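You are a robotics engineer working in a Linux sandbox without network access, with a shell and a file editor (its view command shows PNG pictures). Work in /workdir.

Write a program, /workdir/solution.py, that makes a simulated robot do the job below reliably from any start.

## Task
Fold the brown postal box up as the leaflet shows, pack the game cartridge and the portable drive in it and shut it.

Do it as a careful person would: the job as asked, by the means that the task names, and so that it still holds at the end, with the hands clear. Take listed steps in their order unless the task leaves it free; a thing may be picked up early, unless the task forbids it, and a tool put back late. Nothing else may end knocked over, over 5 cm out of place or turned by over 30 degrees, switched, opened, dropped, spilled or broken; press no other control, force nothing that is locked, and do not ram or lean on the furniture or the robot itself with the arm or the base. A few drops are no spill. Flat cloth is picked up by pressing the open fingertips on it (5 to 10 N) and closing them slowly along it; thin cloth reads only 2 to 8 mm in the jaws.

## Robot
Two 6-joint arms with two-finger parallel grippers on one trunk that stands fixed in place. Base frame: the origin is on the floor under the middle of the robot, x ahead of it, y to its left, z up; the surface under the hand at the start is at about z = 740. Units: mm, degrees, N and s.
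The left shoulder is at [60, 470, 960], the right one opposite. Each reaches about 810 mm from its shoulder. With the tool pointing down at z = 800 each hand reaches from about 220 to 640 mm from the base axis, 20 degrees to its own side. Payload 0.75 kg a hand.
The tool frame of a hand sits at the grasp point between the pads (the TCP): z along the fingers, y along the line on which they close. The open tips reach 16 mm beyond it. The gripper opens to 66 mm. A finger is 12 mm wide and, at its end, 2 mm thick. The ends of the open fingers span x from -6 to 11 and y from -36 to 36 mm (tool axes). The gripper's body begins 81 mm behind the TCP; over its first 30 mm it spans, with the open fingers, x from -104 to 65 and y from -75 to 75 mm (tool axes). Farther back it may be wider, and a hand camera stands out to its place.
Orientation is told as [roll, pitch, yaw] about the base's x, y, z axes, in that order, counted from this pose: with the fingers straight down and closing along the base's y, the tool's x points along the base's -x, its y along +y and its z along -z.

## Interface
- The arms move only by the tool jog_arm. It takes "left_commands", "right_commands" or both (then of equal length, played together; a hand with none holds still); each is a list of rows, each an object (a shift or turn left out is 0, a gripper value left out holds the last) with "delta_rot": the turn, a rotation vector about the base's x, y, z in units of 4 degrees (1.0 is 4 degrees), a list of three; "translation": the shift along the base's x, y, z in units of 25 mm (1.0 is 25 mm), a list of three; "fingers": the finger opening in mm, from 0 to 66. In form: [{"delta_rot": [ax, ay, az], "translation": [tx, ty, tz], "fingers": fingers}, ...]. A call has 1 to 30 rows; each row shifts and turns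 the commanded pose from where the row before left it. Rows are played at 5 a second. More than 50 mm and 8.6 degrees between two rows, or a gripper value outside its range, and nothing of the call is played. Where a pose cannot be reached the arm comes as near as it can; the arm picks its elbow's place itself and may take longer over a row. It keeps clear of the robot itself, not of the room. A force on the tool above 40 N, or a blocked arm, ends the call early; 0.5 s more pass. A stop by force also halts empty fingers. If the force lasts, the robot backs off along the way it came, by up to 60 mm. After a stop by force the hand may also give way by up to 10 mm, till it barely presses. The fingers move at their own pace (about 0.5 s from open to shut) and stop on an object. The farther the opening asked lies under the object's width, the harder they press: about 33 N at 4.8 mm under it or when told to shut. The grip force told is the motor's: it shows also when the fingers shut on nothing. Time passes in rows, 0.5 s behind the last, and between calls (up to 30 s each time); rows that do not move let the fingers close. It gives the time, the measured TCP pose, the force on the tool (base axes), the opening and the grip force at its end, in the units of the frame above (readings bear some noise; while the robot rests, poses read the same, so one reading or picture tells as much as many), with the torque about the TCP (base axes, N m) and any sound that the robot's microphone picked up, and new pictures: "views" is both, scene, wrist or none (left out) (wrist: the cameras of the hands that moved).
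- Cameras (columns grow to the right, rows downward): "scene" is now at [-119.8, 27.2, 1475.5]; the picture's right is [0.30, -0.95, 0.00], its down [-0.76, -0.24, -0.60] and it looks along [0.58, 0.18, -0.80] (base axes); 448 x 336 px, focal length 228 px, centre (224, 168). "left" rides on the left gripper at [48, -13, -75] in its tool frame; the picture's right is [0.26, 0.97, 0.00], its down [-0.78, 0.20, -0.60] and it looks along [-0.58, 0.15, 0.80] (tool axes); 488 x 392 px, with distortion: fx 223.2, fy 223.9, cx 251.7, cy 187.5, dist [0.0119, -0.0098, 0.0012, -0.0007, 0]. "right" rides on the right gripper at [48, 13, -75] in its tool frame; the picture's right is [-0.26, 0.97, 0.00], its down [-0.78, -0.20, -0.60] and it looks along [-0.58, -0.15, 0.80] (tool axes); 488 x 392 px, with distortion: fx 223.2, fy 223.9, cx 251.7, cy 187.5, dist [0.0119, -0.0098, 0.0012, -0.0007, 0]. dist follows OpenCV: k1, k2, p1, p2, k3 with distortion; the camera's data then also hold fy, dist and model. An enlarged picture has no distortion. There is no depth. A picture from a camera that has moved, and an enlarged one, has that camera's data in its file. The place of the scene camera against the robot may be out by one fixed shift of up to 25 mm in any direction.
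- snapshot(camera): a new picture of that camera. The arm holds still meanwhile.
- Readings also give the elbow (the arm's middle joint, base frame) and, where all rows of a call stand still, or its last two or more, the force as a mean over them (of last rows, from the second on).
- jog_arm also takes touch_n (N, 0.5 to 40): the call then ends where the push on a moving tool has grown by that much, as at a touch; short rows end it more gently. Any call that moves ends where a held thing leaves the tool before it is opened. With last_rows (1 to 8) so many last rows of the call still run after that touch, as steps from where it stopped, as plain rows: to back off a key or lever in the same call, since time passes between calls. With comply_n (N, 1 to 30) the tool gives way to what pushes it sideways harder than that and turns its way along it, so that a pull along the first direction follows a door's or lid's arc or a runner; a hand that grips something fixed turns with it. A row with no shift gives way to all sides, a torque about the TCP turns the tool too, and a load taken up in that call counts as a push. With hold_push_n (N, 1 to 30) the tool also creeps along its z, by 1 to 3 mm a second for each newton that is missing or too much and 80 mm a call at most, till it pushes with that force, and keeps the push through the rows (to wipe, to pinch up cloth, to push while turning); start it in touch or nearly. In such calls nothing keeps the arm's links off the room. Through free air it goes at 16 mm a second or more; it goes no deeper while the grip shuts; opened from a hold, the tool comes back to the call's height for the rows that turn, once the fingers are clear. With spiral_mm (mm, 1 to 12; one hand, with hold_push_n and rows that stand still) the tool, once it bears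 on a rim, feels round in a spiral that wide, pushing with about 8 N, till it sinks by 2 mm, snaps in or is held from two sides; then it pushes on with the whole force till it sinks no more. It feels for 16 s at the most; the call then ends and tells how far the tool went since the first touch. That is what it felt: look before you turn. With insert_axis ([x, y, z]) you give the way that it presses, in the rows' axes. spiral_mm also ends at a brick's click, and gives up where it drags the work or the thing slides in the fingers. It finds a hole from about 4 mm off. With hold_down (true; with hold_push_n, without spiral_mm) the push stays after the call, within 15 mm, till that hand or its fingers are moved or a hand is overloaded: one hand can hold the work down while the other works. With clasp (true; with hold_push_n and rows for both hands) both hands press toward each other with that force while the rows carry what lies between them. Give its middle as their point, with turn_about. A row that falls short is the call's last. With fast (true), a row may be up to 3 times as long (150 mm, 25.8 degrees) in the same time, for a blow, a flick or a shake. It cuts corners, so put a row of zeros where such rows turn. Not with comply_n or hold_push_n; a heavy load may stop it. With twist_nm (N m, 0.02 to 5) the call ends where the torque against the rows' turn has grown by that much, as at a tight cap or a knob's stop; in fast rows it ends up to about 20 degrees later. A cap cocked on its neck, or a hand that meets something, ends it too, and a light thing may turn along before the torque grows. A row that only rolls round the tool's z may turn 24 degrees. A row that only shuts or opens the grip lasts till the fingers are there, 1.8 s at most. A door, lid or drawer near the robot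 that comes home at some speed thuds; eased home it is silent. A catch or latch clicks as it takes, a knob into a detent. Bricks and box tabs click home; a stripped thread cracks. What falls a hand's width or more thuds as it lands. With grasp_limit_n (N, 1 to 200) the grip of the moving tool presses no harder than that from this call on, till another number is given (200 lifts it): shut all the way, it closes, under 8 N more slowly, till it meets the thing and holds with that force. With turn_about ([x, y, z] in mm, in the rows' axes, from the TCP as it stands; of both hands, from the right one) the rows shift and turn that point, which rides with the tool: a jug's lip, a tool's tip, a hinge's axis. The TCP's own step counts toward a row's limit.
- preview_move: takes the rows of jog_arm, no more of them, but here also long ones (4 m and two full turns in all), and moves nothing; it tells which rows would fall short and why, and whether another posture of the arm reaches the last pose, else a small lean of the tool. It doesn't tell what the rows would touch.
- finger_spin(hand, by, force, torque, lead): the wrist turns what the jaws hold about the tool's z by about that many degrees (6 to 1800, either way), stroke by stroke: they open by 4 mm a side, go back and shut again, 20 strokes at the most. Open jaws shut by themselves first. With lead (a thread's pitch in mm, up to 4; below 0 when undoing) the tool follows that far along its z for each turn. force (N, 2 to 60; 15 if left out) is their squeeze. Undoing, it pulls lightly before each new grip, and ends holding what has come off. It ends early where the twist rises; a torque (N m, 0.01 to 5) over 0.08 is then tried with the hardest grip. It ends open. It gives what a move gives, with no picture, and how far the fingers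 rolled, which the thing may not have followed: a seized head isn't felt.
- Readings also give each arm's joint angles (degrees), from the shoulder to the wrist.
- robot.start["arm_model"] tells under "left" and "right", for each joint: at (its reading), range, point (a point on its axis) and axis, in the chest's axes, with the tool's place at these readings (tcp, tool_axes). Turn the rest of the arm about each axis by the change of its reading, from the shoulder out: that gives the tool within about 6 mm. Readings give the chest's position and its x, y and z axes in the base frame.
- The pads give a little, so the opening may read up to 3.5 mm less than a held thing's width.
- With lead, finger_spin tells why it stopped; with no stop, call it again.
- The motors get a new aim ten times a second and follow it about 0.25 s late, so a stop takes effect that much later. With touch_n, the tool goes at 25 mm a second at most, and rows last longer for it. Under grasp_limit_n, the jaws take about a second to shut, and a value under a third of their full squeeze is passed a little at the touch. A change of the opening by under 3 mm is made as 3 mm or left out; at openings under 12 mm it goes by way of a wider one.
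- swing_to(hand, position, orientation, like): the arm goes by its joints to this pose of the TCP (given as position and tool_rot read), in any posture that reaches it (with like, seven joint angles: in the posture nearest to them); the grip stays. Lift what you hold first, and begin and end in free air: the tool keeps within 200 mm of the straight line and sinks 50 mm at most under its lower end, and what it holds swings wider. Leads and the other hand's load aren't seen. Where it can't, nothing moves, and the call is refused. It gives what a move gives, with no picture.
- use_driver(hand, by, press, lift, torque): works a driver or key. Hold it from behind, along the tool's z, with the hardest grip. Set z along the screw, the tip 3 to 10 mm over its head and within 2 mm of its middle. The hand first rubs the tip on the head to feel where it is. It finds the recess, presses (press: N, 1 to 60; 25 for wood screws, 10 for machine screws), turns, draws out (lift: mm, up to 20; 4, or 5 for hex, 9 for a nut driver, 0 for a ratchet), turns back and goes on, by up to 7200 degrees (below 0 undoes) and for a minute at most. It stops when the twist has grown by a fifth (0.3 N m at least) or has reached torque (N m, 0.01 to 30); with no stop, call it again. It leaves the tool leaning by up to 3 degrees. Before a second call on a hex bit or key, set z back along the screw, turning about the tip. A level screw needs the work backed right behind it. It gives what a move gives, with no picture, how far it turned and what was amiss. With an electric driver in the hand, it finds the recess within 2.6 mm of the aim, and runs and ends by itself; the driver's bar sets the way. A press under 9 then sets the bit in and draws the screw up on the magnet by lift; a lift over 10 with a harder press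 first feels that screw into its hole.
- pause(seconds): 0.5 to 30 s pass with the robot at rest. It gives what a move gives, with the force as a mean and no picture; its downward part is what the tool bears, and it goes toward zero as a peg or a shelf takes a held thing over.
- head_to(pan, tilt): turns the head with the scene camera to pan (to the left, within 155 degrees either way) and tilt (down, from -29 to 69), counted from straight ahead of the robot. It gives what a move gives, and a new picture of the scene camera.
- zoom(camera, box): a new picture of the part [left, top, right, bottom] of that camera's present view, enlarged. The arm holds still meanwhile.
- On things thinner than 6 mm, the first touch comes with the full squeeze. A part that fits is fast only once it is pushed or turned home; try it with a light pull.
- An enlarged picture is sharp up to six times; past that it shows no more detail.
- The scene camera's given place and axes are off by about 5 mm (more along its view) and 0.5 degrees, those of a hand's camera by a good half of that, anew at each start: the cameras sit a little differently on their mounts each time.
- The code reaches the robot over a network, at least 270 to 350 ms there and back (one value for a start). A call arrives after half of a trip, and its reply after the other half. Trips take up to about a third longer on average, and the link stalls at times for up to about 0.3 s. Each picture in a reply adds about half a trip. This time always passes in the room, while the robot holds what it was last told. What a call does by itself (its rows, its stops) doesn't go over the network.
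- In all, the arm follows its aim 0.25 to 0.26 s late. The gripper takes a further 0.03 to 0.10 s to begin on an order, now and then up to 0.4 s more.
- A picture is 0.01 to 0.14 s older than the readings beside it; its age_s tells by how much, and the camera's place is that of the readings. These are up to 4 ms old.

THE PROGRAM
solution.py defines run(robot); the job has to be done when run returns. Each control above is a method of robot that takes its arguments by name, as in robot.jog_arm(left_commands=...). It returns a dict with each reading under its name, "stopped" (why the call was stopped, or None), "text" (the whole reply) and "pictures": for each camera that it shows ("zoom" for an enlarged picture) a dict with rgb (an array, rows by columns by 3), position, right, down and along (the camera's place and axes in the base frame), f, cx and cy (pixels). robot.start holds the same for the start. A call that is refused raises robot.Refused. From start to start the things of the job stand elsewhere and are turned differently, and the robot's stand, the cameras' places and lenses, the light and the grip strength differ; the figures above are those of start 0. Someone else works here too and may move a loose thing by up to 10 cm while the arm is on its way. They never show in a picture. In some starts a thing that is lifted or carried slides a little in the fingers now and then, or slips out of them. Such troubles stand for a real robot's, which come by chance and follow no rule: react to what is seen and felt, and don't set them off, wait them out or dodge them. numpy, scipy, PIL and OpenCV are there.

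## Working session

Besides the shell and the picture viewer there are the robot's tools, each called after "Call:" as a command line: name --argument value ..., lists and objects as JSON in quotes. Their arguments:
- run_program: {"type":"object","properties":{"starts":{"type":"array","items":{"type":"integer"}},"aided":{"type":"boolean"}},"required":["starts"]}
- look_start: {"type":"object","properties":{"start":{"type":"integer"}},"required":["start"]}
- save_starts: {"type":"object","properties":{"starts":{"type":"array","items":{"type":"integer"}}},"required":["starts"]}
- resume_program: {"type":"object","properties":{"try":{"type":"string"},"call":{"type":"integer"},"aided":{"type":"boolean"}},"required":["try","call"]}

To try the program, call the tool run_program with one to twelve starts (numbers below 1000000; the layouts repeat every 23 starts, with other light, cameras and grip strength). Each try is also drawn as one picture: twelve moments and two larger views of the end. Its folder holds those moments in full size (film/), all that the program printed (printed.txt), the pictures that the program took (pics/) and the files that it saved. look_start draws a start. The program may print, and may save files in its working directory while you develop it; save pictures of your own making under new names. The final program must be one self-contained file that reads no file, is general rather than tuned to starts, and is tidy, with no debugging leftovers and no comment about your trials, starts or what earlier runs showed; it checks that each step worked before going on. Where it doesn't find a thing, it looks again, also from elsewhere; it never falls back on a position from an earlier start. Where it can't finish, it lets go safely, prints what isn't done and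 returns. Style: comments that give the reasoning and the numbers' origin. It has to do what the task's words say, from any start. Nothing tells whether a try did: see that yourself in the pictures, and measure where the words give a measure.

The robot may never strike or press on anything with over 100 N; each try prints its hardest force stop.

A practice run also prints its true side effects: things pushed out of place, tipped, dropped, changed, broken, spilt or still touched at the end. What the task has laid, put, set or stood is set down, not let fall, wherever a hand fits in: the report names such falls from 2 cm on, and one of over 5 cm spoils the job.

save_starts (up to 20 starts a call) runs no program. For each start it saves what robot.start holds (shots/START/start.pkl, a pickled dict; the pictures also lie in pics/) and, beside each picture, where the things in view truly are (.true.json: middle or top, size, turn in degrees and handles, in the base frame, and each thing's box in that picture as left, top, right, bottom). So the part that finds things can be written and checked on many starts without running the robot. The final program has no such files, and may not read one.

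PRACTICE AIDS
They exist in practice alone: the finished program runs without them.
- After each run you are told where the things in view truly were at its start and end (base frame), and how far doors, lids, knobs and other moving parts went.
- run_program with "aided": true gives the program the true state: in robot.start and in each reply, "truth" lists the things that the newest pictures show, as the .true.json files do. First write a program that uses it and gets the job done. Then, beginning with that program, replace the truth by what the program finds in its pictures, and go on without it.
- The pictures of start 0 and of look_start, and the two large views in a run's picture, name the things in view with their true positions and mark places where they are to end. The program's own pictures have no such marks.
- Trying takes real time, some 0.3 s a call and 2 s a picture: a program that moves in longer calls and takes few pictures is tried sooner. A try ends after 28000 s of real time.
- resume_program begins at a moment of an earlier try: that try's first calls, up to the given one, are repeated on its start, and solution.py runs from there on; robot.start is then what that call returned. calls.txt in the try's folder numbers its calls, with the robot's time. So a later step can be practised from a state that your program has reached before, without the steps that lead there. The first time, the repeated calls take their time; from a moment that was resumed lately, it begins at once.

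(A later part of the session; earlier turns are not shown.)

```bash
cd /workdir; cat src/a_model.py; cat src/b_vision.py
```

```text
"""Fold the postal box as its leaflet shows, pack the cartridge and the drive, and shut it.

The left hand does all the work, since the blank lies beyond the right arm's reach. The box is
kept as a model of hinged panels that is fitted to a hand-camera picture before and after every
step. Card springs back by about half, so each crease is folded well past where it is to stay.
Units are mm, degrees and N, in the base frame unless a comment says otherwise.
"""
import collections
import copy
import re

import cv2
import numpy as np
from scipy.ndimage import gaussian_filter1d
from scipy.spatial.transform import Rotation

TABLE = 740.0
STAND_X, STAND_TOP = 205, 840  # front and top of the platform that the robot stands on
UP = np.array([0, 0, 1.0])


class Halted(Exception):
    """A move was stopped or cannot be made; the step may be tried again."""


class Failed(Exception):
    """The job cannot go on."""


def sind(angle):
    return np.sin(np.radians(angle))


def cosd(angle):
    return np.cos(np.radians(angle))


def wrap(angle):
    return (angle + 180) % 360 - 180


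def norm(vector):
    return np.linalg.norm(vector, axis=-1)


def unit(vector):
    return np.asarray(vector, float) / norm(vector)[..., None]


def rotv(vector):
    return Rotation.from_rotvec(vector, degrees=True).as_matrix()


def turn_between(start, end):
    return Rotation.from_matrix(end @ start.T).as_rotvec(degrees=True)


# ------------------------------------------------------------------ the box
# The blank as measured in enlarged pictures of it lying flat. The box's frame has its origin in
# the middle of the base, y toward the lid and z up; the card is 3 mm thick.
HALF_T = 1.5
SIDE_X, FRONT_Y, EAR_Y, EAR_X = 86.5, 64.0, 60.7, 132.6
WALL_Y, INNER_Y, LID_Y = 112.1, 163.4, 230.2


def mirror(points):
    return [(-x, y) for x, y in reversed(points)]


def symmetric(points):
    return points + mirror(points)


SIDE = [(SIDE_X, -EAR_Y), (134.6, -EAR_Y), (134.6, EAR_Y), (SIDE_X, EAR_Y)]
FRONT_EAR = [(89.7, -EAR_Y), (89.7, -119.2), (122.6, -119.2), (EAR_X, -99), (EAR_X, -EAR_Y)]
BACK_EAR = [(EAR_X, EAR_Y), (EAR_X, 97), (122.5, 117), (89.1, 117), (89.1, EAR_Y)]
WING = [(82.1, 117.8), (90, 120), (97.9, 125.4), (105.8, 134.2), (113.7, 146.4), (121.7, 162.6),
        (121.7, 208.4), (82.1, 223.5)]
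INNER = [(29.7, -INNER_Y), (31.8, -166.3), (63.1, -166.3), (65.2, -INNER_Y), (81.1, -INNER_Y), (83.8, -119.1)]
SLOT = [(29.4, -57.9), (29.4, -54), (65.4, -54), (65.4, -57.9)]
# name: parent, a point on the crease, the crease's direction, outline (anticlockwise)
PANELS = {
    'base': (None, (0, 0), (1, 0), symmetric([(SIDE_X, -FRONT_Y), (SIDE_X, FRONT_Y)])),
    'side-': ('base', (-SIDE_X, 0), (0, 1), mirror(SIDE)),
    'side+': ('base', (SIDE_X, 0), (0, -1), SIDE),
    'front ear-': ('side-', (0, -EAR_Y), (-1, 0), mirror(FRONT_EAR)),
    'front ear+': ('side+', (0, -EAR_Y), (-1, 0), FRONT_EAR),
    'back ear-': ('side-', (0, EAR_Y), (1, 0), mirror(BACK_EAR)),
    'back ear+': ('side+', (0, EAR_Y), (1, 0), BACK_EAR),
    'front': ('base', (0, -FRONT_Y), (-1, 0), symmetric([(87.7, -WALL_Y), (87.7, -FRONT_Y)])),
    'top': ('front', (0, -WALL_Y), (-1, 0), symmetric([(83.8, -119.1), (83.8, -WALL_Y)])),
    'inner': ('top', (0, -119.1), (-1, 0), symmetric(INNER)),
    'back': ('base', (0, FRONT_Y), (1, 0), symmetric([(86.3, FRONT_Y), (86.3, WALL_Y)])),
    'lid': ('back', (0, WALL_Y), (1, 0), symmetric([(82.1, WALL_Y), (82.1, LID_Y)])),
    'wing-': ('lid', (-82.1, 0), (0, 1), mirror(WING)),
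    'wing+': ('lid', (82.1, 0), (0, -1), WING),
    'flap': ('lid', (0, LID_Y), (1, 0), symmetric([(77.2, LID_Y), (65.3, 269.4)])),
}
NAMES = list(PANELS)
INDEX = {name: k for k, name in enumerate(NAMES)}
PARENT = np.array([INDEX.get(panel[0], -1) for panel in PANELS.values()])
PIVOT = np.array([(*panel[1], 0) for panel in PANELS.values()], float)
AXIS = np.array([(*panel[2], 0) for panel in PANELS.values()], float)
CROSS = np.cross(np.eye(3), AXIS[:, None])
OUTLINES = [panel[3] for panel in PANELS.values()]


def hinge_chains():
    """For each panel, the creases that move it."""
    chains = np.zeros((len(NAMES), len(NAMES)), bool)
    for k in range(1, len(NAMES)):
        chains[k] = chains[PARENT[k]]
        chains[k, k] = True
    return chains


MOVED_BY = hinge_chains()


def panel_frames(R, p, q):
    """Axes and origin of every panel, for one pose of the box or a stack of them."""
    a = q[..., None, None]
    turns = np.eye(3) + sind(a) * CROSS + (1 - cosd(a)) * (CROSS @ CROSS)
    Rs, ps = [R], [p]
    for k in range(1, len(NAMES)):
        Rs.append(Rs[PARENT[k]] @ turns[..., k, :, :])
        ps.append(ps[PARENT[k]] + (Rs[PARENT[k]] - Rs[k]) @ PIVOT[k])
    return np.stack(Rs, -3), np.stack(ps, -2)


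class Box:
    """The pose of the base and the angle of every crease (0 is flat, 90 is folded)."""

    def __init__(self, x, y, yaw):
        self.p = np.array([x, y, TABLE + HALF_T])
        self.R = rotv([0, 0, yaw])
        self.q = np.zeros(len(NAMES))

    def __getitem__(self, name):
        return self.q[INDEX[name]]

    @property
    def yaw(self):
        return np.degrees(np.arctan2(self.R[1, 0], self.R[0, 0]))

    def frames(self):
        return panel_frames(self.R, self.p, self.q)

    def frame(self, name):
        Rs, ps = self.frames()
        return Rs[INDEX[name]], ps[INDEX[name]]

    def at(self, name, point):
        """Where a point of a panel, given as on the flat blank, now is."""
        R, p = self.frame(name)
        return np.asarray(point, float) @ R.T + p

    def folded(self, angles=(), **more):
        """A copy with some creases at other angles."""
        new = Box(0, 0, 0)
        new.p, new.R, new.q = self.p.copy(), self.R.copy(), self.q.copy()
        for name, angle in dict(angles, **more).items():
            new.q[INDEX[name]] = angle
        return new

    def turned(self, point, turn, rise=0):
        """A copy turned about a point of the base, by a rotation vector in the box's axes."""
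        new, centre, T = self.folded(), self.at('base', point), rotv(self.R @ turn)
        new.R, new.p = T @ self.R, centre + T @ (self.p - centre) + UP * rise
        return new

    def toward(self, goal, share):
        """A copy slid and turned part of the way to a goal, about the middle of the blank."""
        new, middle = self.folded(), np.array([0, 50, 0.0])
        new.R = rotv([0, 0, share * wrap(goal.yaw - self.yaw)]) @ self.R
        new.p = (1 - share) * self.at('base', middle) + share * goal.at('base', middle) - new.R @ middle
        return new

    def steps_to(self, goal):
        """Rows needed to slide to a goal at 10 mm or 3.5 degrees a row."""
        return int(max(norm(self.p - goal.p) / 10, abs(wrap(self.yaw - goal.yaw)) / 3.5)) + 3


# Maps of the flat blank, 4 px a millimetre: the panel at each place, and the distance to each panel.
MAP_SCALE, MAP_CORNER = 4, np.array([-150, -180])


def panel_map():
    labels = np.full((470 * MAP_SCALE, 300 * MAP_SCALE), -1, np.int32)
    for label, outline in [*enumerate(OUTLINES), (-1, SLOT), (-1, mirror(SLOT))]:
        corners = np.round((outline - MAP_CORNER) * MAP_SCALE * 8 - 4).astype(np.int32)
        cv2.fillPoly(labels, [corners], label, shift=3)
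    return labels


def look_up(image, xy):
    cell = ((xy - MAP_CORNER) * MAP_SCALE).astype(int)
    return image[cell[..., 1].clip(0, image.shape[0] - 1), cell[..., 0].clip(0, image.shape[1] - 1)]


LABELS = panel_map()
COVERS = [cv2.dilate((LABELS == k).astype(np.uint8), np.ones((3, 3), np.uint8)) > 0 for k in range(len(NAMES))]


def rim_samples(step=3.0):
    """Points along all outlines, once for each face: panel, neighbour, face, place, tangent, outward."""
    rows = []
    for k, outline in [*enumerate(OUTLINES), (0, SLOT), (0, mirror(SLOT))]:
        for a, b in zip(np.array(outline, float), np.roll(outline, -1, 0)):
            tangent = unit(b - a)
            out = np.array([tangent[1], -tangent[0]])
            count = max(1, round(norm(b - a) / step))
            for point in a + np.outer((np.arange(count) + 0.5) / count, b - a):
                beside = look_up(LABELS, point + 0.7 * out)
                rows += [(k, beside, face, *point, 0, *tangent, 0, *out, 0) for face in (1, -1)]
    rows = np.array(rows, float)
    return rows[:, 0].astype(int), rows[:, 1].astype(int), rows[:, 2], rows[:, 3:6], rows[:, 6:9], rows[:, 9:]


RIM_PANEL, RIM_NEXT, RIM_FACE, RIM_POINT, RIM_TANGENT, RIM_OUT = rim_samples()


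def slab(outline):
    """Points round both faces of a panel, close enough to be clipped one by one at the camera."""
    ring = [np.linspace(a, b, int(norm(b - a) / 45) + 1, endpoint=False)
            for a, b in zip(np.array(outline, float), np.roll(outline, -1, 0))]
    return np.array([(*point, z) for point in np.concatenate(ring) for z in (HALF_T, -HALF_T)])


SLABS = [slab(outline) for outline in OUTLINES]


# ------------------------------------------------------------------ pictures
class View:
    """A picture with its camera, whose pose the fits may correct about the point `anchor`."""

    def __init__(self, picture):
        self.rgb = np.asarray(picture['rgb'], np.float32)
        self.p = np.array(picture['position'], float)
        self.anchor = self.p.copy()
        u, _, vt = np.linalg.svd(np.c_[picture['right'], picture['down'], picture['along']])
        self.R = u @ vt
        self.f = np.array([picture['f'], picture.get('fy', picture['f'])])
        self.c = np.array([picture['cx'], picture['cy']])
        self.dist = np.array(picture.get('dist', np.zeros(5)), float)
        self.size = np.array(self.rgb.shape[1::-1])
        self.hidden = np.zeros(self.rgb.shape[:2], np.uint8)
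        # Table and walls are grey, which gives the camera's colour cast. With that taken out, red
        # minus blue is nothing on them, about 0.4 of the brightness on card and negative on blue.
        self.grey = self.rgb.mean(-1)
        red, blue = self.rgb[..., 0], self.rgb[..., 2]
        ratio = (red + 1) / (blue + 1)
        plain = (self.grey > 55) & (ratio > 0.75) & (ratio < 1.25)
        self.brown = red - blue * (np.median(ratio[plain]) if plain.sum() > 500 else 1)
        self.tint = cv2.blur(self.brown, (3, 3)) / (cv2.blur(self.grey, (3, 3)) + 8)

    def project(self, points):
        d = (np.asarray(points, float) - self.p) @ self.R
        z = np.maximum(d[..., 2], 1e-3)
        x, y = (d[..., 0] / z).clip(-50, 50), (d[..., 1] / z).clip(-50, 50)
        k1, k2, p1, p2, _ = self.dist
        r2 = np.minimum(x * x + y * y, 2.5)
        gain = 1 + k1 * r2 + k2 * r2 * r2
        return self.c + self.f * np.stack([x * gain + 2 * p1 * x * y + p2 * (r2 + 2 * x * x),
                                           y * gain + 2 * p2 * x * y + p1 * (r2 + 2 * y * y)], -1)

    def depth(self, points):
        return (points - self.p) @ self.R[:, 2]

    def sample(self, image, uv, mode=cv2.INTER_LINEAR):
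        grid = (np.asarray(uv) - 0.5).astype(np.float32).reshape(len(uv), -1, 2)
        return cv2.remap(image, grid, None, mode, borderMode=cv2.BORDER_REPLICATE).reshape(uv.shape[:-1])

    def shows(self, uv):
        inside = ((uv > 2) & (uv < self.size - 2)).all(-1)
        return inside & (self.sample(self.hidden, uv.clip(0, self.size), cv2.INTER_NEAREST) == 0)

    def hide(self, points, grow):
        points = points[self.depth(points) > 3]
        if len(points) >= 3:
            hull = cv2.convexHull(self.project(points).clip(-4000, 4000).astype(np.int32))
            cv2.fillConvexPoly(self.hidden, hull, 1)
            cv2.polylines(self.hidden, [hull], True, 1, 2 * grow + 1)

    def hide_fingers(self, p, R, opening):
        # Sections of a finger as the hand camera shows it: z, x from and to, y from and to.
        sections = [(16, -1.5, 8, 0, 2.8), (-20, -14, 16.2, 3.1, 15.5), (-38, -20, 22, 4.7, 22),
                    (-52, -28, 31, 6, 26), (-64, -26, 29, 7, 26), (-85, -18, 22, 7, 26)]
        for side in (-1, 1):
            finger = np.array([(x, side * (opening / 2 + y), z)
                               for z, x0, x1, y0, y1 in sections for x in (x0, x1) for y in (y0, y1)])
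            self.hide(finger[:12] @ R.T + p, 3)
            self.hide(finger[8:] @ R.T + p, 9)

    def hide_stand(self):
        """The robot's stand overhangs the table, and flat card can slide under it."""
        self.hide(np.mgrid[-100:STAND_X + 1:61, -700:701:35, 755:STAND_TOP + 1:85].reshape(3, -1).T, 1)

    def gradient(self, points, normals):
        """Pixels that each point's image moves along its normal, per millimetre in x, y and z."""
        d, m = (points - self.p) @ self.R, normals * self.f
        z = d[:, 2:]
        return np.c_[m / z, -(m * d[:, :2]).sum(1, keepdims=True) / z ** 2] @ self.R.T

    def correct(self, change):
        turn = rotv(change[3:])
        self.p = self.anchor + change[:3] + turn @ (self.p - self.anchor)
        self.R, self.anchor = turn @ self.R, self.anchor + change[:3]

    def from_above(self, image, centre, reach, step, z):
        """The image laid out on a level plane (0 where unseen), with each cell's place."""
        across = np.arange(-reach, reach, step)
        places = np.stack(np.meshgrid(centre[0] + across, centre[1] + across, [z]), -1)[:, :, 0]
        uv = self.project(places)
        seen = self.shows(uv) & (self.depth(places) > 10)
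        return (self.sample(image, uv) * seen).astype(np.float32), seen, places


def cardness(view):
    """+1 on card, -1 off it and 0 where the fingers or darkness leave it open."""
    return ((view.tint - 0.17) / 0.08).clip(-1, 1) * ((view.grey - 25) / 20).clip(0, 1) * (view.hidden == 0)


def silhouettes(view, Rs, ps, shrink):
    """The model's shadow in the picture at a lower resolution, for each of a stack of poses."""
    corners = []
    for k, points in enumerate(SLABS):
        d = (points @ Rs[:, k].swapaxes(1, 2) + ps[:, k, None] - view.p) @ view.R
        uv = (d[..., :2] / np.maximum(d[..., 2:], 8) * view.f + view.c) / shrink - 0.5
        near = (uv.max(1) > 0).all(1) & (uv.min(1) < view.size / shrink).all(1) & (d[..., 2].max(1) > 8)
        corners.append((np.round(uv * 8).astype(np.int32), near))
    for i in range(len(Rs)):
        mask = np.zeros(view.size[::-1] // shrink, np.uint8)
        for uv, near in corners:
            if near[i]:
                cv2.fillConvexPoly(mask, cv2.convexHull(uv[i]), 1, shift=3)
        yield mask


def varied(box, about, x):
    """Poses of the box after changes x: shift in x and y, turn about a point, then the creases."""
    turn = rotv(x[..., 2:3] * UP)
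    return turn @ box.R, about + turn @ (box.p - about) + x[..., :3] * [1, 1, 0], box.q + x[..., 3:]


def strain(x):
    """The cost of changes, each in units of its spread; it grows slowly, to allow for mishaps."""
    return 2.5 * np.log1p(x ** 2 / 4).sum(-1)


class Shadow:
    """Scores poses of the box by how well the model covers the brown in a picture."""

    def __init__(self, view, shrink=3):
        self.view, self.shrink = view, shrink
        width, height = (int(n) for n in view.size // shrink)
        card = cardness(view)[:height * shrink, :width * shrink].astype(np.float32)
        # Far pixels stand for more card. The weight makes a millimetre's misfit along 100 mm of a
        # near edge cost about as much as one spread's departure from what was expected.
        pixels = np.stack(np.meshgrid(np.arange(width), np.arange(height)), -1) * shrink
        sinking = -(np.dstack([(pixels - view.c) / view.f, np.ones((height, width))]) @ view.R[2])
        weight = ((view.p[2] - TABLE) / np.maximum(sinking, 0.25) / 120).clip(0.5, 3) / 40
        self.evidence = (cv2.resize(card, (width, height), interpolation=cv2.INTER_AREA) * weight).astype(np.float32)

    def score(self, box, about, x):
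        masks = silhouettes(self.view, *panel_frames(*varied(box, about, x)), self.shrink)
        return np.array([np.vdot(self.evidence, mask) for mask in masks])

    def search(self, box, about, spread, count, random):
        """The best change within a few spreads, by rounds of trials scattered about the best so far."""
        free = np.flatnonzero(spread > 0)
        elite, scatter = np.zeros((1, len(free))), np.eye(len(free)) * 1.5
        for _ in range(8):
            tried = elite[random.integers(len(elite), size=count)]
            tried = np.r_[elite[:4], tried + random.multivariate_normal(0 * elite[0], scatter, count)]
            x = np.zeros((len(tried), len(spread)))
            x[:, free] = tried * spread[free]
            order = np.argsort(strain(tried) - self.score(box, about, x))[:count // 10]
            elite = tried[order]
            scatter = 0.6 * np.cov(elite.T) + 0.1 * scatter
        return x[order[0]]


def cast_rays(view, Rs, ps, points, own):
    """For the ray through each point: is another panel in front of it, and is one behind it?"""
    front, behind = np.zeros((2, len(points)), bool)
    sight = points - view.p
    for k in range(len(NAMES)):
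        eye, d = (view.p - ps[k]) @ Rs[k], sight @ Rs[k]
        for z in (HALF_T, -HALF_T):
            t = ((z - eye[2]) / np.where(abs(d[:, 2]) < 1e-6, 1e-6, d[:, 2])).clip(-1, 20)
            hit = look_up(COVERS[k], eye[:2] + t[:, None] * d[:, :2]) & (t > 0) & (own != k)
            nearer = (t - 1) * norm(sight) < -2
            front |= hit & nearer
            behind |= hit & ~nearer
    return front, behind


class Edges:
    """The model's visible edge points, and where the picture has edges near them."""

    def __init__(self, view, box, radius):
        Rs, ps = box.frames()
        eye = np.einsum('kji,kj->ki', Rs, view.p - ps)
        sight = unit(eye[RIM_PANEL] - RIM_POINT)
        normal = RIM_FACE[:, None] * UP
        crease = RIM_NEXT >= 0
        angle = box.q[np.where(RIM_NEXT == PARENT[RIM_PANEL], RIM_PANEL, RIM_NEXT)]
        # Two surfaces meet at each point: a face, and the cut or the neighbour's face. Where one
        # of them looks at the camera it is a contour; where both do, a step in brightness.
        own = eye[RIM_PANEL, 2] * RIM_FACE > HALF_T
        other = np.where(crease, eye[RIM_NEXT, 2] * RIM_FACE > HALF_T, (sight * RIM_OUT).sum(1) > 0)
        outside = RIM_FACE * angle < 0
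        contour = np.where(crease, own & ~other & outside, own != other)
        ridge = own & other & np.where(crease, (abs(angle) > 30) & (RIM_PANEL > RIM_NEXT),
                                       (sight * RIM_OUT).sum(1) > 0.3)
        aside = unit(np.cross(RIM_TANGENT, sight) + 1e-9)
        aside *= np.sign((aside * (RIM_OUT + normal * ~crease[:, None])).sum(1) + 1e-9)[:, None]
        corner = normal - RIM_OUT * (RIM_FACE * np.tan(np.radians(angle.clip(-120, 120) / 2)) * crease)[:, None]
        corner = np.where(outside[:, None], unit(corner), corner)
        local = RIM_POINT + HALF_T * np.where((crease & contour)[:, None], aside, corner)
        points, tangent, aside = (np.einsum('nij,nj->ni', Rs[RIM_PANEL], v) for v in (local, RIM_TANGENT, aside))
        points += ps[RIM_PANEL]
        contour &= (RIM_PANEL != 0) | crease | (box['inner'] < 45)  # the tabs fill the slots
        i = np.flatnonzero((contour | ridge) & (view.depth(points) > 15) & view.shows(view.project(points)))
        covered, backed = cast_rays(view, Rs, ps, points[i] + aside[i], RIM_PANEL[i])
        covered |= cast_rays(view, Rs, ps, points[i] - aside[i], RIM_PANEL[i])[0]
        self.clear = (contour[i] & ~backed)[~covered]
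        i = i[~covered]
        self.panel, self.local, self.uv = RIM_PANEL[i], local[i], view.project(points[i])
        along = view.project(points[i] + 0.5 * tangent[i]) - self.uv
        across = unit(along[:, ::-1] * [1, -1] + 1e-9)
        across *= np.sign(((view.project(points[i] + aside[i]) - self.uv) * across).sum(1))[:, None]
        # Offsets count in pixels, but no finer than half a millimetre: the card is not that exact.
        coarse = (0.5 * view.f[0] / view.depth(points[i])).clip(1, 2.5)[:, None]
        self.stride, self.normal = across * coarse, across / coarse
        # Points that crowd into a few pixels, and edges of card on card, count for less.
        self.weight = (norm(along) * 1.5).clip(0.1, 1) * np.where(self.clear, 1, 0.4)
        self.offset, self.strength = self.measure(view, radius) if len(i) else np.zeros((2, 0, 3))

    def measure(self, view, radius):
        """The three likeliest edges within `radius` px across each point, and how plain they are."""
        s = np.arange(-radius - 4, radius + 4.1, 0.5)
        uv = self.uv[:, None] + s[:, None] * self.stride[:, None]
        brown, grey, tint = (view.sample(image, uv) for image in (view.brown, view.grey, view.tint))
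        before = lambda profile, by: np.roll(gaussian_filter1d(profile, 3, axis=1), by, axis=1)
        slope = lambda profile: gaussian_filter1d(profile, 2, axis=1, order=1)
        on_card = ((before(tint, 6) - 0.1) * 10).clip(0, 1)
        off_card = ((0.25 - before(tint, -6)) * 10).clip(0, 1)
        fall = -5 * slope(brown) / (np.maximum(before(brown, 5), 0) + 6) * off_card
        step = 15 * abs(slope(grey)) / (before(grey, 0) + 15) * (1 - off_card)
        score = np.where(self.clear[:, None], fall, step) * on_card
        a, b, c = score[:, :-2], score[:, 1:-1], score[:, 2:]
        peak = (b > a) & (b >= c) & (b > 0.2) & (abs(s[1:-1]) <= radius) & view.shows(uv[:, 1:-1])
        offset = s[1:-1] + 0.25 * (a - c) / np.minimum(a - 2 * b + c, -1e-6)
        strength = np.where(peak, np.minimum(b / 0.6, 1), 0)
        best = np.argsort(-strength * (1 - 0.5 * abs(offset) / radius), axis=1)[:, :3]
        return np.take_along_axis(offset, best, 1), np.take_along_axis(strength, best, 1)

    def matched(self):
        return ((abs(self.offset) < 2) & (self.strength > 0)).any(1)

    def score(self):
        """Points on an edge of the picture count for the model, the others against it."""
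        near = (np.sqrt(self.strength) * np.exp(-self.offset ** 2 / 4)).max(1, initial=0)
        return self.weight @ (near - 0.4)


def refine(view, box, about, spread, x, radii):
    """Fit the model's edges to the picture's. `x` is the change as in varied(), followed by the
    camera's shift and turn; `spread` is how far each is expected. Gives the box, x and its doubt."""
    x, spread = x.copy(), spread.clip(1e-3)
    new = box.folded()
    new.R, new.p, new.q = varied(box, about, x[:-6])
    for radius in radii:
        edges = Edges(view, new, radius)
        for width in radius * np.array([0.7, 0.5, 0.35, 0.25, 0.2]):
            Rs, ps = new.frames()
            points = np.einsum('nij,nj->ni', Rs[edges.panel], edges.local) + ps[edges.panel]
            g = view.gradient(points, edges.normal)
            axes, pivots = np.einsum('kij,kj->ki', Rs, AXIS), np.einsum('kij,kj->ki', Rs, PIVOT) + ps
            J = np.c_[g[:, :2], np.radians(np.cross(points - about - x[:3] * [1, 1, 0], g)[:, 2]),
                      np.radians((np.cross(axes, points[:, None] - pivots) * g[:, None]).sum(-1)) * MOVED_BY[edges.panel],
                      -g, -np.radians(np.cross(points - view.anchor, g))]
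            miss = edges.offset - ((view.project(points) - edges.uv) * edges.normal).sum(1)[:, None]
            belief = edges.strength / (1 + (miss / width) ** 2) ** 2
            weight = np.minimum(belief.sum(1), 1) * edges.weight / (2.5 * width) ** 2
            pull = weight * (belief * miss).sum(1) / (belief.sum(1) + 1e-9)
            H = np.diag(spread ** -2.0) + J.T @ (J * weight[:, None])
            step = np.linalg.solve(H, J.T @ pull - x / spread ** 2)
            x += step
            new.R, new.p, new.q = varied(box, about, x[:-6])
            view.correct(step[-6:])
    return new, x, np.sqrt(np.diag(np.linalg.inv(H)))


def agreement(view, box):
    """The share of the model's outline that the picture bears out (0 if too little is in view)."""
    edges = Edges(view, box, 3)
    weight = edges.weight * edges.clear
    return (weight * edges.matched()).sum() / max(weight.sum(), 12)


# A hand camera's pose, once calibrated, is still out by about this much as the posture changes.
CAMERA_SPREAD = np.array([1, 1, 0.7, 0.3, 0.3, 0.3])


def locate(view, box, shift, turn, angles, about=None, count=120):
    """Fit the box to a view, given how far it may have slid, turned about a point and folded.
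    Gives the box, the camera's correction (made in the view) and the doubt left in the box's place."""
    about = view.anchor if about is None else box.at('base', about)
    spread = np.r_[shift, shift, turn, [angles.get(name, 0) for name in NAMES]]
    # Raised panels creep a little while others are worked on.
    loose = np.r_[spread[:3], np.maximum(spread[3:], 1.0 * (abs(box.q) > 25)), CAMERA_SPREAD]
    shadow, random, fits = Shadow(view), np.random.default_rng(0), []

    def fit(x, radii):
        trial = copy.copy(view)
        trial.correct(x[-6:])
        new, x, doubt = refine(trial, box, about, loose, x, radii)
        score = Edges(trial, new, 3).score() / 2 + shadow.score(box, about, x[None, :-6])[0] / 2
        fits.append((score - strain(x / loose.clip(1e-3)), new, x, doubt))
        return max(fits, key=lambda found: found[0])

    _, new, x, doubt = fit(np.zeros(len(loose)), (9, 6, 4, 3))
    if shift > 2:
        # Part of an outline may fit in more ways than one, so several starts compete.
        for _ in range(3):
            start = np.r_[shadow.search(box, about, spread, count, random), np.zeros(6)]
            fit(start, (9, 6, 4, 3))
            start[:-6] += 0.3 * spread * random.normal(size=len(spread))
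            _, new, x, doubt = fit(start, (22, 14, 9, 6, 4, 3))
    for name in [name for name in angles if angles[name] >= 5]:
        # A panel that stands over other card casts no outline: try its angles one by one.
        k, start = 3 + INDEX[name], x.copy()
        changes = np.arange(-3 * spread[k], 3 * spread[k] + 1, 3)
        seen = copy.copy(view)
        seen.correct(x[-6:])
        scores = [Edges(seen, new.folded({name: box[name] + change}), 3).score() for change in changes]
        start[k] = changes[np.argmax(scores)]
        _, new, x, doubt = fit(start, (6, 4, 3))
    view.correct(x[-6:])
    return new, x[-6:], max(doubt[:2])


def find_blank(view):
    """The flat blank, by trying its outline at every place and turn on the table; None if it fits nowhere."""
    step = 4
    card, _, places = view.from_above(cardness(view), (400, 280), 560, step, TABLE + 2 * HALF_T)
    across = np.arange(-288, 289, step)
    cells = np.dstack(np.meshgrid(across, across))
    best = (0.55, None)
    for yaw in range(-180, 180, 4):
        shape = (look_up(LABELS, cells @ rotv([0, 0, yaw])[:2, :2]) >= 0).astype(np.float32)
        _, cover, _, (column, row) = cv2.minMaxLoc(cv2.matchTemplate(card, shape / shape.sum(), cv2.TM_CCORR))
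        if cover > best[0]:
            best = (cover, Box(*places[row + len(across) // 2, column + len(across) // 2, :2], yaw))
    return best[1]


# The things to pack lie flat and are 16 mm thick. Each is known by a blue oblong on its top: the
# drive's whole case, and the picture on the cartridge's label, which has a white strip beside it.
ITEM_HEIGHT = 16
Item = collections.namedtuple('Item', 'name width blue aside')
CARTRIDGE = Item('game cartridge', 54, (70, 32), 6)
DRIVE = Item('portable drive', 50, (80, 50), 0)


def find_item(view, item, near, reach, step):
    """The place (x, y, yaw of the long side) of an item within `reach` of a point, or None."""
    blueness = ((-view.tint - 0.2) / 0.25).clip(0, 1) * (view.grey > 12)
    blue, seen, places = view.from_above(blueness.astype(np.float32), near, reach + 50, step, TABLE + ITEM_HEIGHT)
    grey = view.from_above(view.grey, near, reach + 50, step, TABLE + ITEM_HEIGHT)[0]
    # Closing bridges the lettering; opening removes leads.
    disc = lambda size: cv2.getStructuringElement(cv2.MORPH_ELLIPSE, (int(size / step) | 1,) * 2)
    mask = cv2.morphologyEx((blue > 0.5).astype(np.uint8), cv2.MORPH_CLOSE, disc(12))
    best = (3, None)
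    for contour in cv2.findContours(cv2.morphologyEx(mask, cv2.MORPH_OPEN, disc(7)), cv2.RETR_EXTERNAL,
                                    cv2.CHAIN_APPROX_NONE)[0]:
        middle, (long, short), yaw = cv2.minAreaRect(contour)
        if long < short:
            long, short, yaw = short, long, yaw + 90
        size = (np.array([long, short]) + 1) * step
        place = places[0, 0, :2] + np.array(middle) * step
        misfit = norm((size - item.blue) / 4)
        if misfit < best[0] and norm(place - near[:2]) < reach:
            across = np.array([-sind(yaw), cosd(yaw)])
            strip = np.outer(np.linspace(-25, 25, 21), [cosd(yaw), sind(yaw)]) + place - places[0, 0, :2]
            sides = [view.sample(grey, (strip + side * across * (size[1] / 2 + 6)) / step + 0.5).mean() for side in (1, -1)]
            best = (misfit, (*(place + across * item.aside * np.sign(sides[0] - sides[1])), yaw), size, sides)
    return best[1:]
```

```bash
cd /workdir; cat dev/kin.py dev/ctl.py; sed -n '/def nominal_mount/,$p' dev/vis.py; cat dev/devtools.py
```

```text
DOWN=np.diag([-1.,1.,-1.])
def from_rpy(rpy): return Rot.from_euler('xyz',rpy,degrees=True).as_matrix()@DOWN
def turn_between(A,B): return Rot.from_matrix(B@A.T).as_rotvec(degrees=True)
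SHOULDER={'left':np.array([60,470,960.]),'right':np.array([60,-470,960.])}
FLANGE=np.array([[0,0,1],[0,1,0],[-1,0,0.]])
UPPER=np.hypot(60,300); FORE=300.; HAND=199.7
def _rx(a): c,s=np.cos(np.radians(a)),np.sin(np.radians(a)); return np.array([[1,0,0],[0,c,-s],[0,s,c]])
def _ry(a): c,s=np.cos(np.radians(a)),np.sin(np.radians(a)); return np.array([[c,0,s],[0,1,0],[-s,0,c]])
def _rz(a): c,s=np.cos(np.radians(a)),np.sin(np.radians(a)); return np.array([[c,-s,0],[s,c,0],[0,0,1]])
def joints_of(reply,hand):
    q=np.delete(np.array(reply[hand+'_joint angles'],float),2)
    if hand=='left': q[[0,3,5]]*=-1
    return q
def forward(hand,q):
    p=SHOULDER[hand].copy(); R=_rz(q[0]); A=[R[:,2]]; P=[p]
    for turn,ax,a,d in ((_ry,1,q[1],[60,0,300]),(_ry,1,q[2]-90,[200,0,0]),(_rx,0,q[3],[100,0,0]),(_ry,1,q[4],[104.7,0,0]),(_rx,0,q[5],[95,0,0])):
        A.append(R[:,ax]); P.append(p); R=R@turn(a); p=p+R@d
    return p,R@FLANGE,np.array(A),np.array(P)
def arm_jacobian(hand,q):
    p,_,A,P=forward(hand,q); return np.r_[np.cross(A,p-P).T*np.pi/180,A.T]
def inverse(hand,p,R,near):
    w=p-HAND*R[:,2]-SHOULDER[hand]; r=np.hypot(w[0],w[1]); L=min(np.hypot(r,w[2]),UPPER+FORE-0.01)
    q0=np.degrees(np.arctan2(w[1],w[0]))
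    lift=np.arctan2(w[2],r)+np.arccos((UPPER**2+L*L-FORE**2)/(2*UPPER*L))
    q1=np.degrees(np.arctan2(300,60)-lift)
    bend=np.degrees(np.arccos((L*L-UPPER**2-FORE**2)/(2*UPPER*FORE)))
    q2=bend+90-np.degrees(np.arctan2(300,60))
    M=(_rz(q0)@_ry(q1+q2-90)).T@R@FLANGE.T
    q4=np.degrees(np.arccos(np.clip(M[0,0],-1,1))); q3=np.degrees(np.arctan2(M[1,0],-M[2,0])); q5=np.degrees(np.arctan2(M[0,1],M[0,2]))
    options=[np.array([q0,q1,q2,q3,q4,q5]),np.array([q0,q1,q2,q3+180,-q4,q5+180])]
    options=[(q+180)%360-180 for q in options]
    return min(options,key=lambda q:abs(q-near)@[1,1,1,3,1,1])
import re
FRICTION=np.array([0.25,0.55,0.42,0.1,0.1,0.15])
LOWER=np.array([-175,-104,2,-175,-105,-175.]); UPPER_END=np.array([175,70,178,175,126,175.]); UP=np.array([0,0,1.])
STIFFNESS=np.array([0.9,4.6,4.2,0.18,0.65,0.18])
TIP=np.array([3.2,0,16.])
BODY=np.array([(x,y,z) for x in (-104,65) for y in (-75,75) for z in (-81,-111)],float)
class Halted(Exception): pass
def tool_axes(point,close):
    z=unit(point); y=unit(np.asarray(close,float)-z*(z@close)); return np.c_[np.cross(y,z),y,z]
def tcp_for(tip,R,side=0,opening=0):
    return np.asarray(tip,float)-R@(TIP+[0,side*opening/2,0])
def blend(a,b,t):
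    return a[0]+t*(b[0]-a[0]),rotv(t*turn_between(a[1],b[1]))@a[1]
class Hand:
    pressing=False
    def __init__(s,name,reply):
        s.name=name; s.offset=np.zeros(6); s.shift=np.zeros(3); s.local=np.zeros(6); s.mount=nominal_mount(name)
        s.read(reply); s.cmd=s.told; s.bias=np.array([0,-0.8,-0.3,0,0,0]); s.sense=np.zeros(6); s.goal=s.q.copy(); s.grip=66.
    def read(s,reply):
        s.told=np.array(reply[s.name+'_position'],float),from_rpy(reply[s.name+'_tool_rot'])
        s.q=joints_of(reply,s.name); q=inverse(s.name,*s.told,s.q)
        if abs(q-s.q).max()<0.6: s.q=(s.q+q)/2
        s.opening=reply[s.name+'_gripper_width']; s.force=np.array(reply[s.name+'_ft_force']); s.squeeze=reply[s.name+'_gripper_force']
    def pose_at(s,q):
        p,R,_,_=forward(s.name,q+s.offset); return p+s.shift+s.local[:3],rotv(s.local[3:])@R
    @property
    def pose(s): return s.pose_at(s.q)
    def tip(s,side=0):
        p,R=s.pose; return p+R@(TIP+[0,side*s.opening/2,0])
    def joints_for(s,p,R,near=None):
        near=s.q if near is None else near
        return inverse(s.name,p-s.shift-s.local[:3],rotv(-s.local[3:])@R,near+s.offset)-s.offset
    def path(s,poses):
        qs=[]; q=np.array([0,20,100,0,60,0.])
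        for i,(p,R,*_) in enumerate(poses):
            q=s.joints_for(p,R,q)
            if q[4]<0: q=(q*[1,1,1,1,-1,1]+[0,0,0,180,0,180]+180)%360-180
            if np.linalg.norm(s.pose_at(q)[0]-p)>0.5: q=q*np.nan
            qs.append(q)
        return np.array(qs)
    def ease(s,poses):
        qs=s.path(poses)
        if np.isnan(qs).any() or (len(qs)>1 and abs(np.diff(qs[:,[3,5]],axis=0)).max()>150): return -99
        body=np.concatenate([BODY@R.T+p for p,R,*_ in poses]); x,y,z=body.T
        room=min((z-TABLE).min(),np.maximum(x-205,z-855).min(),(615-y).min())
        return min((qs-LOWER).min(),(UPPER_END-qs).min(),qs[:,4].min()-15,qs[:,2].min()-20,room)
    def spring(s,q,force,at):
        J=arm_jacobian(s.name,q+s.offset); F=np.asarray(force,float)
        return (J[:3].T@F*180/np.pi+J[3:].T@np.cross(at-s.pose_at(q)[0],F))/1000/STIFFNESS
    def false_force(s,a,b):
        qa,qb=s.path([a,b]); J=arm_jacobian(s.name,qa)*np.r_[[180/np.pi/1000]*3,1,1,1][:,None]
        return -np.linalg.solve(J.T,FRICTION*STIFFNESS*np.sign(qb-qa))[:3]
    def rows(s,qs,grips,springs):
        rows=[]; prev=s.q
        for q,g,spring in zip(qs,grips,springs):
            if rows or spring is not None and s.pressing: step=(q-(prev if rows else s.goal))/0.1
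            else: step=np.sign(q-prev)*np.maximum(abs(q-prev)-0.06,0)/0.08
            s.sense=np.clip(s.sense+step,-1,1); prev=q; s.pressing=spring is not None and abs(spring).max()>0.3
            p,R,_,_=forward(s.name,q+s.bias+FRICTION*s.sense*(0.7 if s.pressing else 1)+(0 if spring is None else spring))
            d,w=p-s.cmd[0],turn_between(s.cmd[1],R); k=min(1,49/(np.linalg.norm(d)+1e-9),8.5/(np.linalg.norm(w)+1e-9)); d,w=d*k,w*k
            s.cmd=(s.cmd[0]+d,rotv(w)@s.cmd[1]); row={'translation':(d/25).tolist(),'delta_rot':(w/4).tolist()}
            if g is not None: row['fingers']=s.grip=float(np.clip(g,0,66))
            rows.append(row)
        s.goal=prev
        return rows
    def learn(s,gain=0.5):
        s.bias=np.clip(s.bias+gain*np.clip(s.goal-s.q,-1,1),-2.5,2.5)
class Rig:
    def __init__(s,robot):
        s.robot=robot; s.heard=[]; s.calls=0; s.hands={n:Hand(n,robot.start) for n in('left','right')}; s.left,s.right=s.hands['left'],s.hands['right']; s.last=robot.start
    def call(s,name,**k):
        r=getattr(s.robot,name)(**k); s.calls+=1
        if r.get('heard'): s.heard.append(str(r['heard']))
        if 'left_position' in r:
            for h in s.hands.values(): h.read(r)
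            s.last=r
        return r
    def clicks(s): return ' '.join(s.heard).count('click')
    def play(s,hand,qs,grips=None,learn=True,springs=None,carrying=False,**k):
        springs=springs or [None]*len(qs)
        grips=[None]*len(qs) if grips is None else list(grips); i=0
        while i<len(qs):
            part=slice(i,i+30); final=i+30>=len(qs)
            r=s.call('jog_arm',**{hand.name+'_commands':hand.rows(qs[part],grips[part],springs[part])},**{a:b for a,b in k.items() if final or a!='views'})
            trouble=r['stopped'] or next((f'{a}: {b}' for a,b in r.items() if 'out of reach' in a),None)
            if trouble:
                hand.cmd=hand.told; hand.sense[:]=0; hand.pressing=False; row=re.search(r'row (\d+)',trouble)
                if carrying or 'left the tool' not in trouble or not row: raise Halted(trouble)
                log('   slipped on',row[1]); i+=max(int(row[1])-1,1)
            else:
                i+=30
                if learn: hand.learn()
        return r
    def follow(s,hand,poses,grips=None,**k):
        qs=[]; springs=[]; q=hand.q
        for p,R,*push in poses:
            q=hand.joints_for(p,R,q); qs.append(q); springs.append(hand.spring(q,*push) if push else None)
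        return s.play(hand,qs,grips,springs=springs,**k)
    def line(s,hand,p,R=None,grip=None,step=25,turn=6,**k):
        a=hand.pose; b=(np.asarray(p,float),a[1] if R is None else R)
        n=int(max(np.linalg.norm(b[0]-a[0])/step,np.linalg.norm(turn_between(a[1],b[1]))/turn))+1
        return s.follow(hand,[blend(a,b,(i+1)/n) for i in range(n)],[grip]*n,**k)
    def swing(s,hand,p,R,grip=None,**k):
        q=hand.path([(np.asarray(p,float),R)])[0]
        if np.isnan(q).any(): raise Halted('pose out of reach')
        for n in range(1,120):
            qs=np.linspace(hand.q,q,n+1); P=[forward(hand.name,x)[:2] for x in qs]
            if all(np.linalg.norm(b[0]-a[0])<36 and np.linalg.norm(turn_between(a[1],b[1]))<7.2 for a,b in zip(P,P[1:])): break
        return s.play(hand,qs[1:],[grip]*n,**k)
    def sync(s,hand):
        p,R=hand.cmd; q=hand.q.copy()
        if hand.name=='left': q[[0,3,5]]*=-1
        s.call('swing_to',hand=hand.name,position=p.tolist(),orientation=Rot.from_matrix(R@DOWN.T).as_euler('xyz',degrees=True).tolist(),like=np.insert(q,2,0).tolist())
    def settle(s,hand,p,R,tol=1.0,tries=3):
        for _ in range(tries):
            if np.linalg.norm(hand.pose[0]-p)<tol: break
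            s.follow(hand,[(p,R)])
    def wrist_view(s,hand,reply=None):
        reply=reply or s.call('snapshot',camera=hand.name)
        v=View(reply['pictures'][hand.name]); p,R=hand.pose
        v.p,v.R,v.anchor=p+R@hand.mount[0],R@hand.mount[1],p.copy(); hide_fingers(v,p,R,hand.opening)
        return v
    def calibrate(s,hand,box,poses,free_box):
        seen=[]
        for p,R in poses:
            s.swing(hand,p,R,grip=66); r=s.call('snapshot',camera=hand.name)
            if not seen:
                *hand.mount,quality,_=calibrate_mount(hand.name,r['pictures'][hand.name],hand.opening)
            v=s.wrist_view(hand,r); first=not seen
            _,info=fit([v],box,np.zeros(6),np.zeros(len(NAMES)),[12,12,12,4,4,4] if first else [4,4,4,2,2,2],(45,30,18,10,5,3) if first else (20,10,5,3))
            seen.append((hand.q.copy(),v.anchor,v.R@hand.mount[1].T,np.hypot(info['sd'][-6:],[.4,.4,.4,.15,.15,.15])))
            x=np.r_[hand.offset,hand.shift]; prior=np.array([1,1,1,2.5,2.5,2.5,15,15,15.])
            for _ in range(3):
                H=np.diag(1/prior**2); g=-x/prior**2
                for q,p,R,sd in seen:
                    pf,Rf,_,_=forward(hand.name,q+x[:6]); J=np.c_[arm_jacobian(hand.name,q+x[:6]),np.eye(6)[:,:3]]/sd[:,None]
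                    e=np.r_[p-pf-x[6:],turn_between(Rf,R)]/sd; H+=J.T@J; g+=J.T@e
                x=x+np.linalg.solve(H,g)
            hand.offset,hand.shift=x[:6],x[6:]
            hand.local[:]=0; log('cal',hand.name,info['n'],info['share'],x,e*sd)
    def look(s,hand,box,box_sd=(2,2,1),q_sd=None,radii=(14,8,4,3),cam_sd=(1,1,1,.4,.4,.4),tag=''):
        v=s.wrist_view(hand); qs=np.zeros(len(NAMES))
        for n,sd in (q_sd or {}).items(): qs[IDX[n]]=sd
        new,info=fit([v],box,[box_sd[0],box_sd[1],0,0,0,box_sd[2]],qs,cam_sd,radii)
        hand.local+=info['x'][-6:]
        show(tag,v,new,info); s.info=info
        return new
def nominal_mount(hand):
    sg=-1 if hand=='left' else 1
    along=unit([-0.5768,-0.1527*sg,0.8025]); right=np.array([-0.2558*sg,0.9667,0]); right=unit(right-along*(right@along))
    return MOUNT_AT*[1,sg,1],np.c_[right,np.cross(along,right),along]
def calibrate_mount(hand,pic,opening):
    v=View(pic); v.p,v.R=nominal_mount(hand); P=[];T=[];I=[]
    for side in (-1,1):
        at=lambda x,y,z:np.array([x,side*(opening/2+y),z])
        near,far,outer=at(8,-0.12,16),at(-1.53,-0.12,16),at(8,2.7,16)
        for a,b,ts in ((near,far,np.linspace(.2,.8,7)),(far,at(-23.89,5.73,-50),np.linspace(.04,.85,24)),(outer,at(16.17,15.51,-20),np.linspace(.04,.8,20))):
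            P+=[a+t*(b-a) for t in ts]; T+=[unit(b-a)]*len(ts); I+=[at(2,8,-5)]*len(ts)
    P,T,I=np.array(P),np.array(T),np.array(I); sd=np.array([2.5,2.5,2.5,.3,.3,.3]); x=np.zeros(6)
    for radius in (22,14,8,4,2.5,2):
        uv=v.project(P); t=v.project(P+T)-uv; n=unit(np.c_[t[:,1],-t[:,0]]); n*=np.sign(((uv-v.project(I))*n).sum(1))[:,None]
        s=np.arange(-radius-3,radius+3.1,0.5); prof=v.sample(v.grey,uv[:,None]+s[None,:,None]*n[:,None])
        d=gaussian_filter1d(prof,1.6,axis=1,order=1)*(abs(s)<=radius+0.5); k=d.argmax(1).clip(1,len(s)-2); i=np.arange(len(k))
        a,b,c=d[i,k-1],d[i,k],d[i,k+1]; off=s[k]+0.25*(a-c)/np.minimum(a-2*b+c,-1e-6); ok=(b>3)&(abs(off)<radius)
        for _ in range(5):
            r=off-((v.project(P)-uv)*n).sum(1); g=v.gradient(P,n); J=-np.c_[g,np.cross(P-v.p,g)*np.pi/180]
            w=ok/(1+(r/max(0.5,radius/4))**2)/0.25
            dx=np.linalg.solve(J.T@(J*w[:,None])+np.diag(1/sd**2),J.T@(w*r)-x/sd**2); x+=dx; v.p=v.p+dx[:3]; v.R=rotv(dx[3:])@v.R
    return v.p,v.R,(ok&(abs(r)<0.7)).mean(),x
import pickle,base64,zlib,time
np.set_printoptions(suppress=True,precision=1,linewidth=200)
LIMIT=1500; T0=time.time(); RIG=None; REC=[]; _LOG=open('log.txt','w')
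def _fmt(a): return '%.2f'%a if isinstance(a,(float,np.floating)) else str(a)
def log(*a): print('[%d]'%(RIG.calls if RIG else 0),*[_fmt(x) for x in a],file=_LOG,flush=True)
def say(*a): log(*a); print('[%d]'%(RIG.calls if RIG else 0),*[_fmt(x) for x in a])
def angles(box): return ' '.join('%s=%.0f'%(n.replace(' ','_'),a) for n,a in zip(NAMES,box.q) if abs(a)>0.5)
def truth(r=None):
    r=r or RIG.lastpic; T=r.get('truth') or []
    if isinstance(T,dict): T=T.get('things',[])
    return ' '.join(('%s=%.1f'%(t['name'][17:].replace(' ','_'),t['now']) if 'now' in t else 'box=%s,%.0f,tilt%s'%([int(c) for c in t['centre']],t['yaw'],t.get('tilt'))) for t in T if t['name'].startswith('brown') and (abs(t.get('now',0))>0.6 or t['name']=='brown postal box'))
def show(tag,v,box,info):
    cv2.imwrite('v%03d_%s.png'%(RIG.calls,tag),draw(v,box,1)[...,::-1])
    log('see',tag,info['n'],info['share'],box.p[:2],box.yaw,angles(box),'cam',info['x'][-6:],'| T',truth())
SEEN=set()
class Spy:
    def __init__(s,robot): s._r=robot; s.start=robot.start; s.Refused=robot.Refused
    def __getattr__(s,n):
        f=getattr(s._r,n)
        def g(**k):
            if time.time()-T0>LIMIT: raise SystemError('time guard')
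            r=f(**k)
            if RIG and 'left_position' in r:
                REC.append((n,k,{a:b for a,b in r.items() if a not in('pictures','truth','text')},{h:RIG.hands[h].cmd for h in RIG.hands}))
            if r.get('pictures') and RIG: RIG.lastpic={'truth':r.get('truth')}
            for line in r.get('text','').splitlines():
                if not re.match(r'(left|right)_|chest|time:|head pan|stopped',line) and re.sub(r'[-0-9.]+','',line)[:50] not in SEEN:
                    log('TEXT',line[:250],[a for a in r if not re.match('left_|right_|chest',a)])
                    if not re.search('click|sound|hear|thud|crack|microph',line,re.I): SEEN.add(re.sub(r'[-0-9.]+','',line)[:50])
            return r
        return g
def checkpoint(name,**extra):
    d={k:v for k,v in RIG.__dict__.items() if k not in('robot','last','info')}
    enc=lambda o:('H',o.__dict__) if isinstance(o,Hand) else ('B',o.__dict__) if isinstance(o,Box) else o
    d={k:enc(v) for k,v in d.items() if k!='hands'}
    pickle.dump((d,{k:enc(v) for k,v in extra.items()}),open('ck_%s.pkl'%name,'wb')); log('CHECKPOINT',name,RIG.calls)
def restore(rig,blob):
    d,extra=pickle.loads(zlib.decompress(base64.b64decode(blob)))
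    def dec(o):
        if isinstance(o,tuple) and len(o)==2 and isinstance(o[0],str) and o[0] in 'HB' and isinstance(o[1],dict):
            x=object.__new__(Hand if o[0]=='H' else Box); x.__dict__.update(o[1]); return x
        return o
    rig.__dict__.update({k:dec(v) for k,v in d.items()}); rig.hands={'left':rig.left,'right':rig.right}
    return {k:dec(v) for k,v in extra.items()}
def rep(h,box,tag=''):
    p,R=h.pose; loc=lambda P:box.R.T@(P-[*box.p[:2],TABLE])
    log(tag,h.name,'tip-',loc(h.tip(-1)),'tip+',loc(h.tip(1)),'z',(box.R.T@R[:,2]).round(2).tolist(),'err',p-h.pose_at(h.goal)[0],'F',h.force,'g',h.opening,h.squeeze)
def spy(P,half=50,tag='',cam='right'):
    if getattr(RIG,'spyview',None) is None or RIG.spyview[0]!=cam:
        pic=RIG.call('snapshot',camera=cam)['pictures'][cam]; v=View(pic); RIG.spyview=(cam,v.p,v.R,v.f,v.c,v.size)
    _,p,R,f,c,size=RIG.spyview; d=(np.array(P,float)-p)@R; u,w=np.clip(d[:2]/d[2]*f+c,[half,half*.8],size-[half,half*.8])
    r=RIG.call('zoom',camera=cam,box=[int(u-half),int(w-half*.8),int(u+half),int(w+half*.8)])
    im=r['pictures']['zoom']['rgb']; cv2.imwrite('z%03d_%s.png'%(RIG.calls,tag),(255*(np.array(im)/255)**0.7).astype(np.uint8)[::-1,::-1,::-1]); log('spy',tag,truth())
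TN={'left side':'side-','right side':'side+','left front ear':'front ear-','right front ear':'front ear+','left back ear':'back ear-','right back ear':'back ear+','front wall':'front','wall top':'top','inner wall':'inner','back wall':'back','lid':'lid','left lid wing':'wing-','right lid wing':'wing+','lid flap':'flap'}
def true_box(box,cam='left'):
    if cam: RIG.call('snapshot',camera=cam)
    T=RIG.lastpic['truth']; T=T.get('things',[]) if isinstance(T,dict) else T; box=box.copy()
    for t in T:
        if t['name']=='brown postal box': box.p[:2]=t['centre'][:2]; box.R=rotv([0,0,t['yaw']])
        elif t['name'][17:] in TN and 'now' in t: box[TN[t['name'][17:]]]=t['now']
    return box
def see(rig,box,free,tag,sd=2,radii=(14,8,4,3)):
    hand=rig.left; r=rig.call('snapshot',camera='left'); t=true_box(box,None)
    pickle.dump(dict(pic=r['pictures']['left'],hand=dict(hand.__dict__),prior=box.__dict__,true=t.__dict__,free=free),open('s%03d_%s.pkl'%(rig.calls,tag),'wb'))
    v=rig.wrist_view(hand,r); new,info=fit([v],t,[sd,sd,0,0,0,sd/3],np.zeros(len(NAMES)),(1,1,1,.4,.4,.4),radii)
    hand.local+=info['x'][-6:]; show(tag,v,new,info); return new
def brief(*names):
    T=RIG.lastpic['truth'] or []; T=T.get('things',[]) if isinstance(T,dict) else T; out=''
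    for t in T:
        if t['name']=='brown postal box': out+='(%d,%d,%d,%d,t%d) '%(*t['centre'],t['yaw'],t['tilt'])
        elif 'now' in t and TN.get(t['name'][17:]) in names: out+='%s=%.1f '%(TN[t['name'][17:]],t['now'])
    return out
WATCH=[]
def tips(c,tag):
    L=RIG.left; p,R=L.pose; f=lambda v:'%.1f,%.1f'%tuple(v)
    log('  ',tag,'A',f(c.local(L.tip(-c.flip))),'B',f(c.local(L.tip(c.flip))),'ln %.1f'%np.degrees(np.arcsin(c.flip*R[2,1])),'F %.0f,%.0f'%(L.force@c.u,L.force[2]),'g %.1f %.1f'%(L.opening,L.squeeze),brief(c.name,*WATCH) if RIG.last.get('pictures') else '')
def truth(r=None):
    T=RIG.lastpic['truth'] or []; T=T.get('things',[]) if isinstance(T,dict) else T
    return brief(*[TN[t['name'][17:]] for t in T if 'now' in t and t['name'][17:] in TN and abs(t['now'])>2])
def show(tag,v,box,info):
    cv2.imwrite('v%03d_%s.png'%(RIG.calls,tag),draw(v,box,1)[...,::-1])
    log('see',tag,info['n'],info['share'],box.p[:2],'%.1f'%box.yaw,'| T',truth())
def begin(robot):
    global RIG
    import signal
    def boom(*a): raise SystemError('wall clock guard')
    try: signal.signal(signal.SIGALRM,boom); signal.alarm(LIMIT)
    except Exception as e: print('no alarm',e)
    robot=Spy(robot); RIG=rig=Rig(robot); rig.lastpic={'truth':robot.start.get('truth')}
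    if CK: return rig,restore(rig,CK)
    box=true_box(Box(0,0,0),None)
    rig.swing(rig.right,[350,-300,1050],DOWN); o=np.r_[box.p[:2]-[403,299],0]*0.7
    rig.calibrate(rig.left,box,[(np.array(p)+o,from_rpy(r)) for p,r in (([400,300,900],[0,0,0]),([360,330,860],[0,0,-90]),([330,300,820],[0,25,80]),([480,300,820],[20,-15,80]))],False)
    checkpoint('cal',box=box); return rig,dict(box=box)
def true_item(name,T=None):
    T=T or RIG.lastpic['truth']; T=T.get('things',[]) if isinstance(T,dict) else T
    return next(((*t['centre'][:2],t['yaw']) for t in T if t['name']==name),None)
def see_item(rig,name,item):
    r=rig.call('snapshot',camera='left'); t=true_item(name)
    pickle.dump(dict(pic=r['pictures']['left'],hand=dict(rig.left.__dict__),prior=item,true=t,name=name),open('i%03d.pkl'%rig.calls,'wb')); log('item',name,item,t)
    return item if t is None else (t[0],t[1],item[2]+(t[2]-item[2]+90)%180-90)
def reseat(rig):
    for h in rig.hands.values(): h.read(rig.robot.start); h.cmd=h.told; h.sense[:]=0; h.goal=h.q.copy(); h.pressing=False
    rig.sync(rig.left); return true_box(Box(0,0,0),'scene')
```

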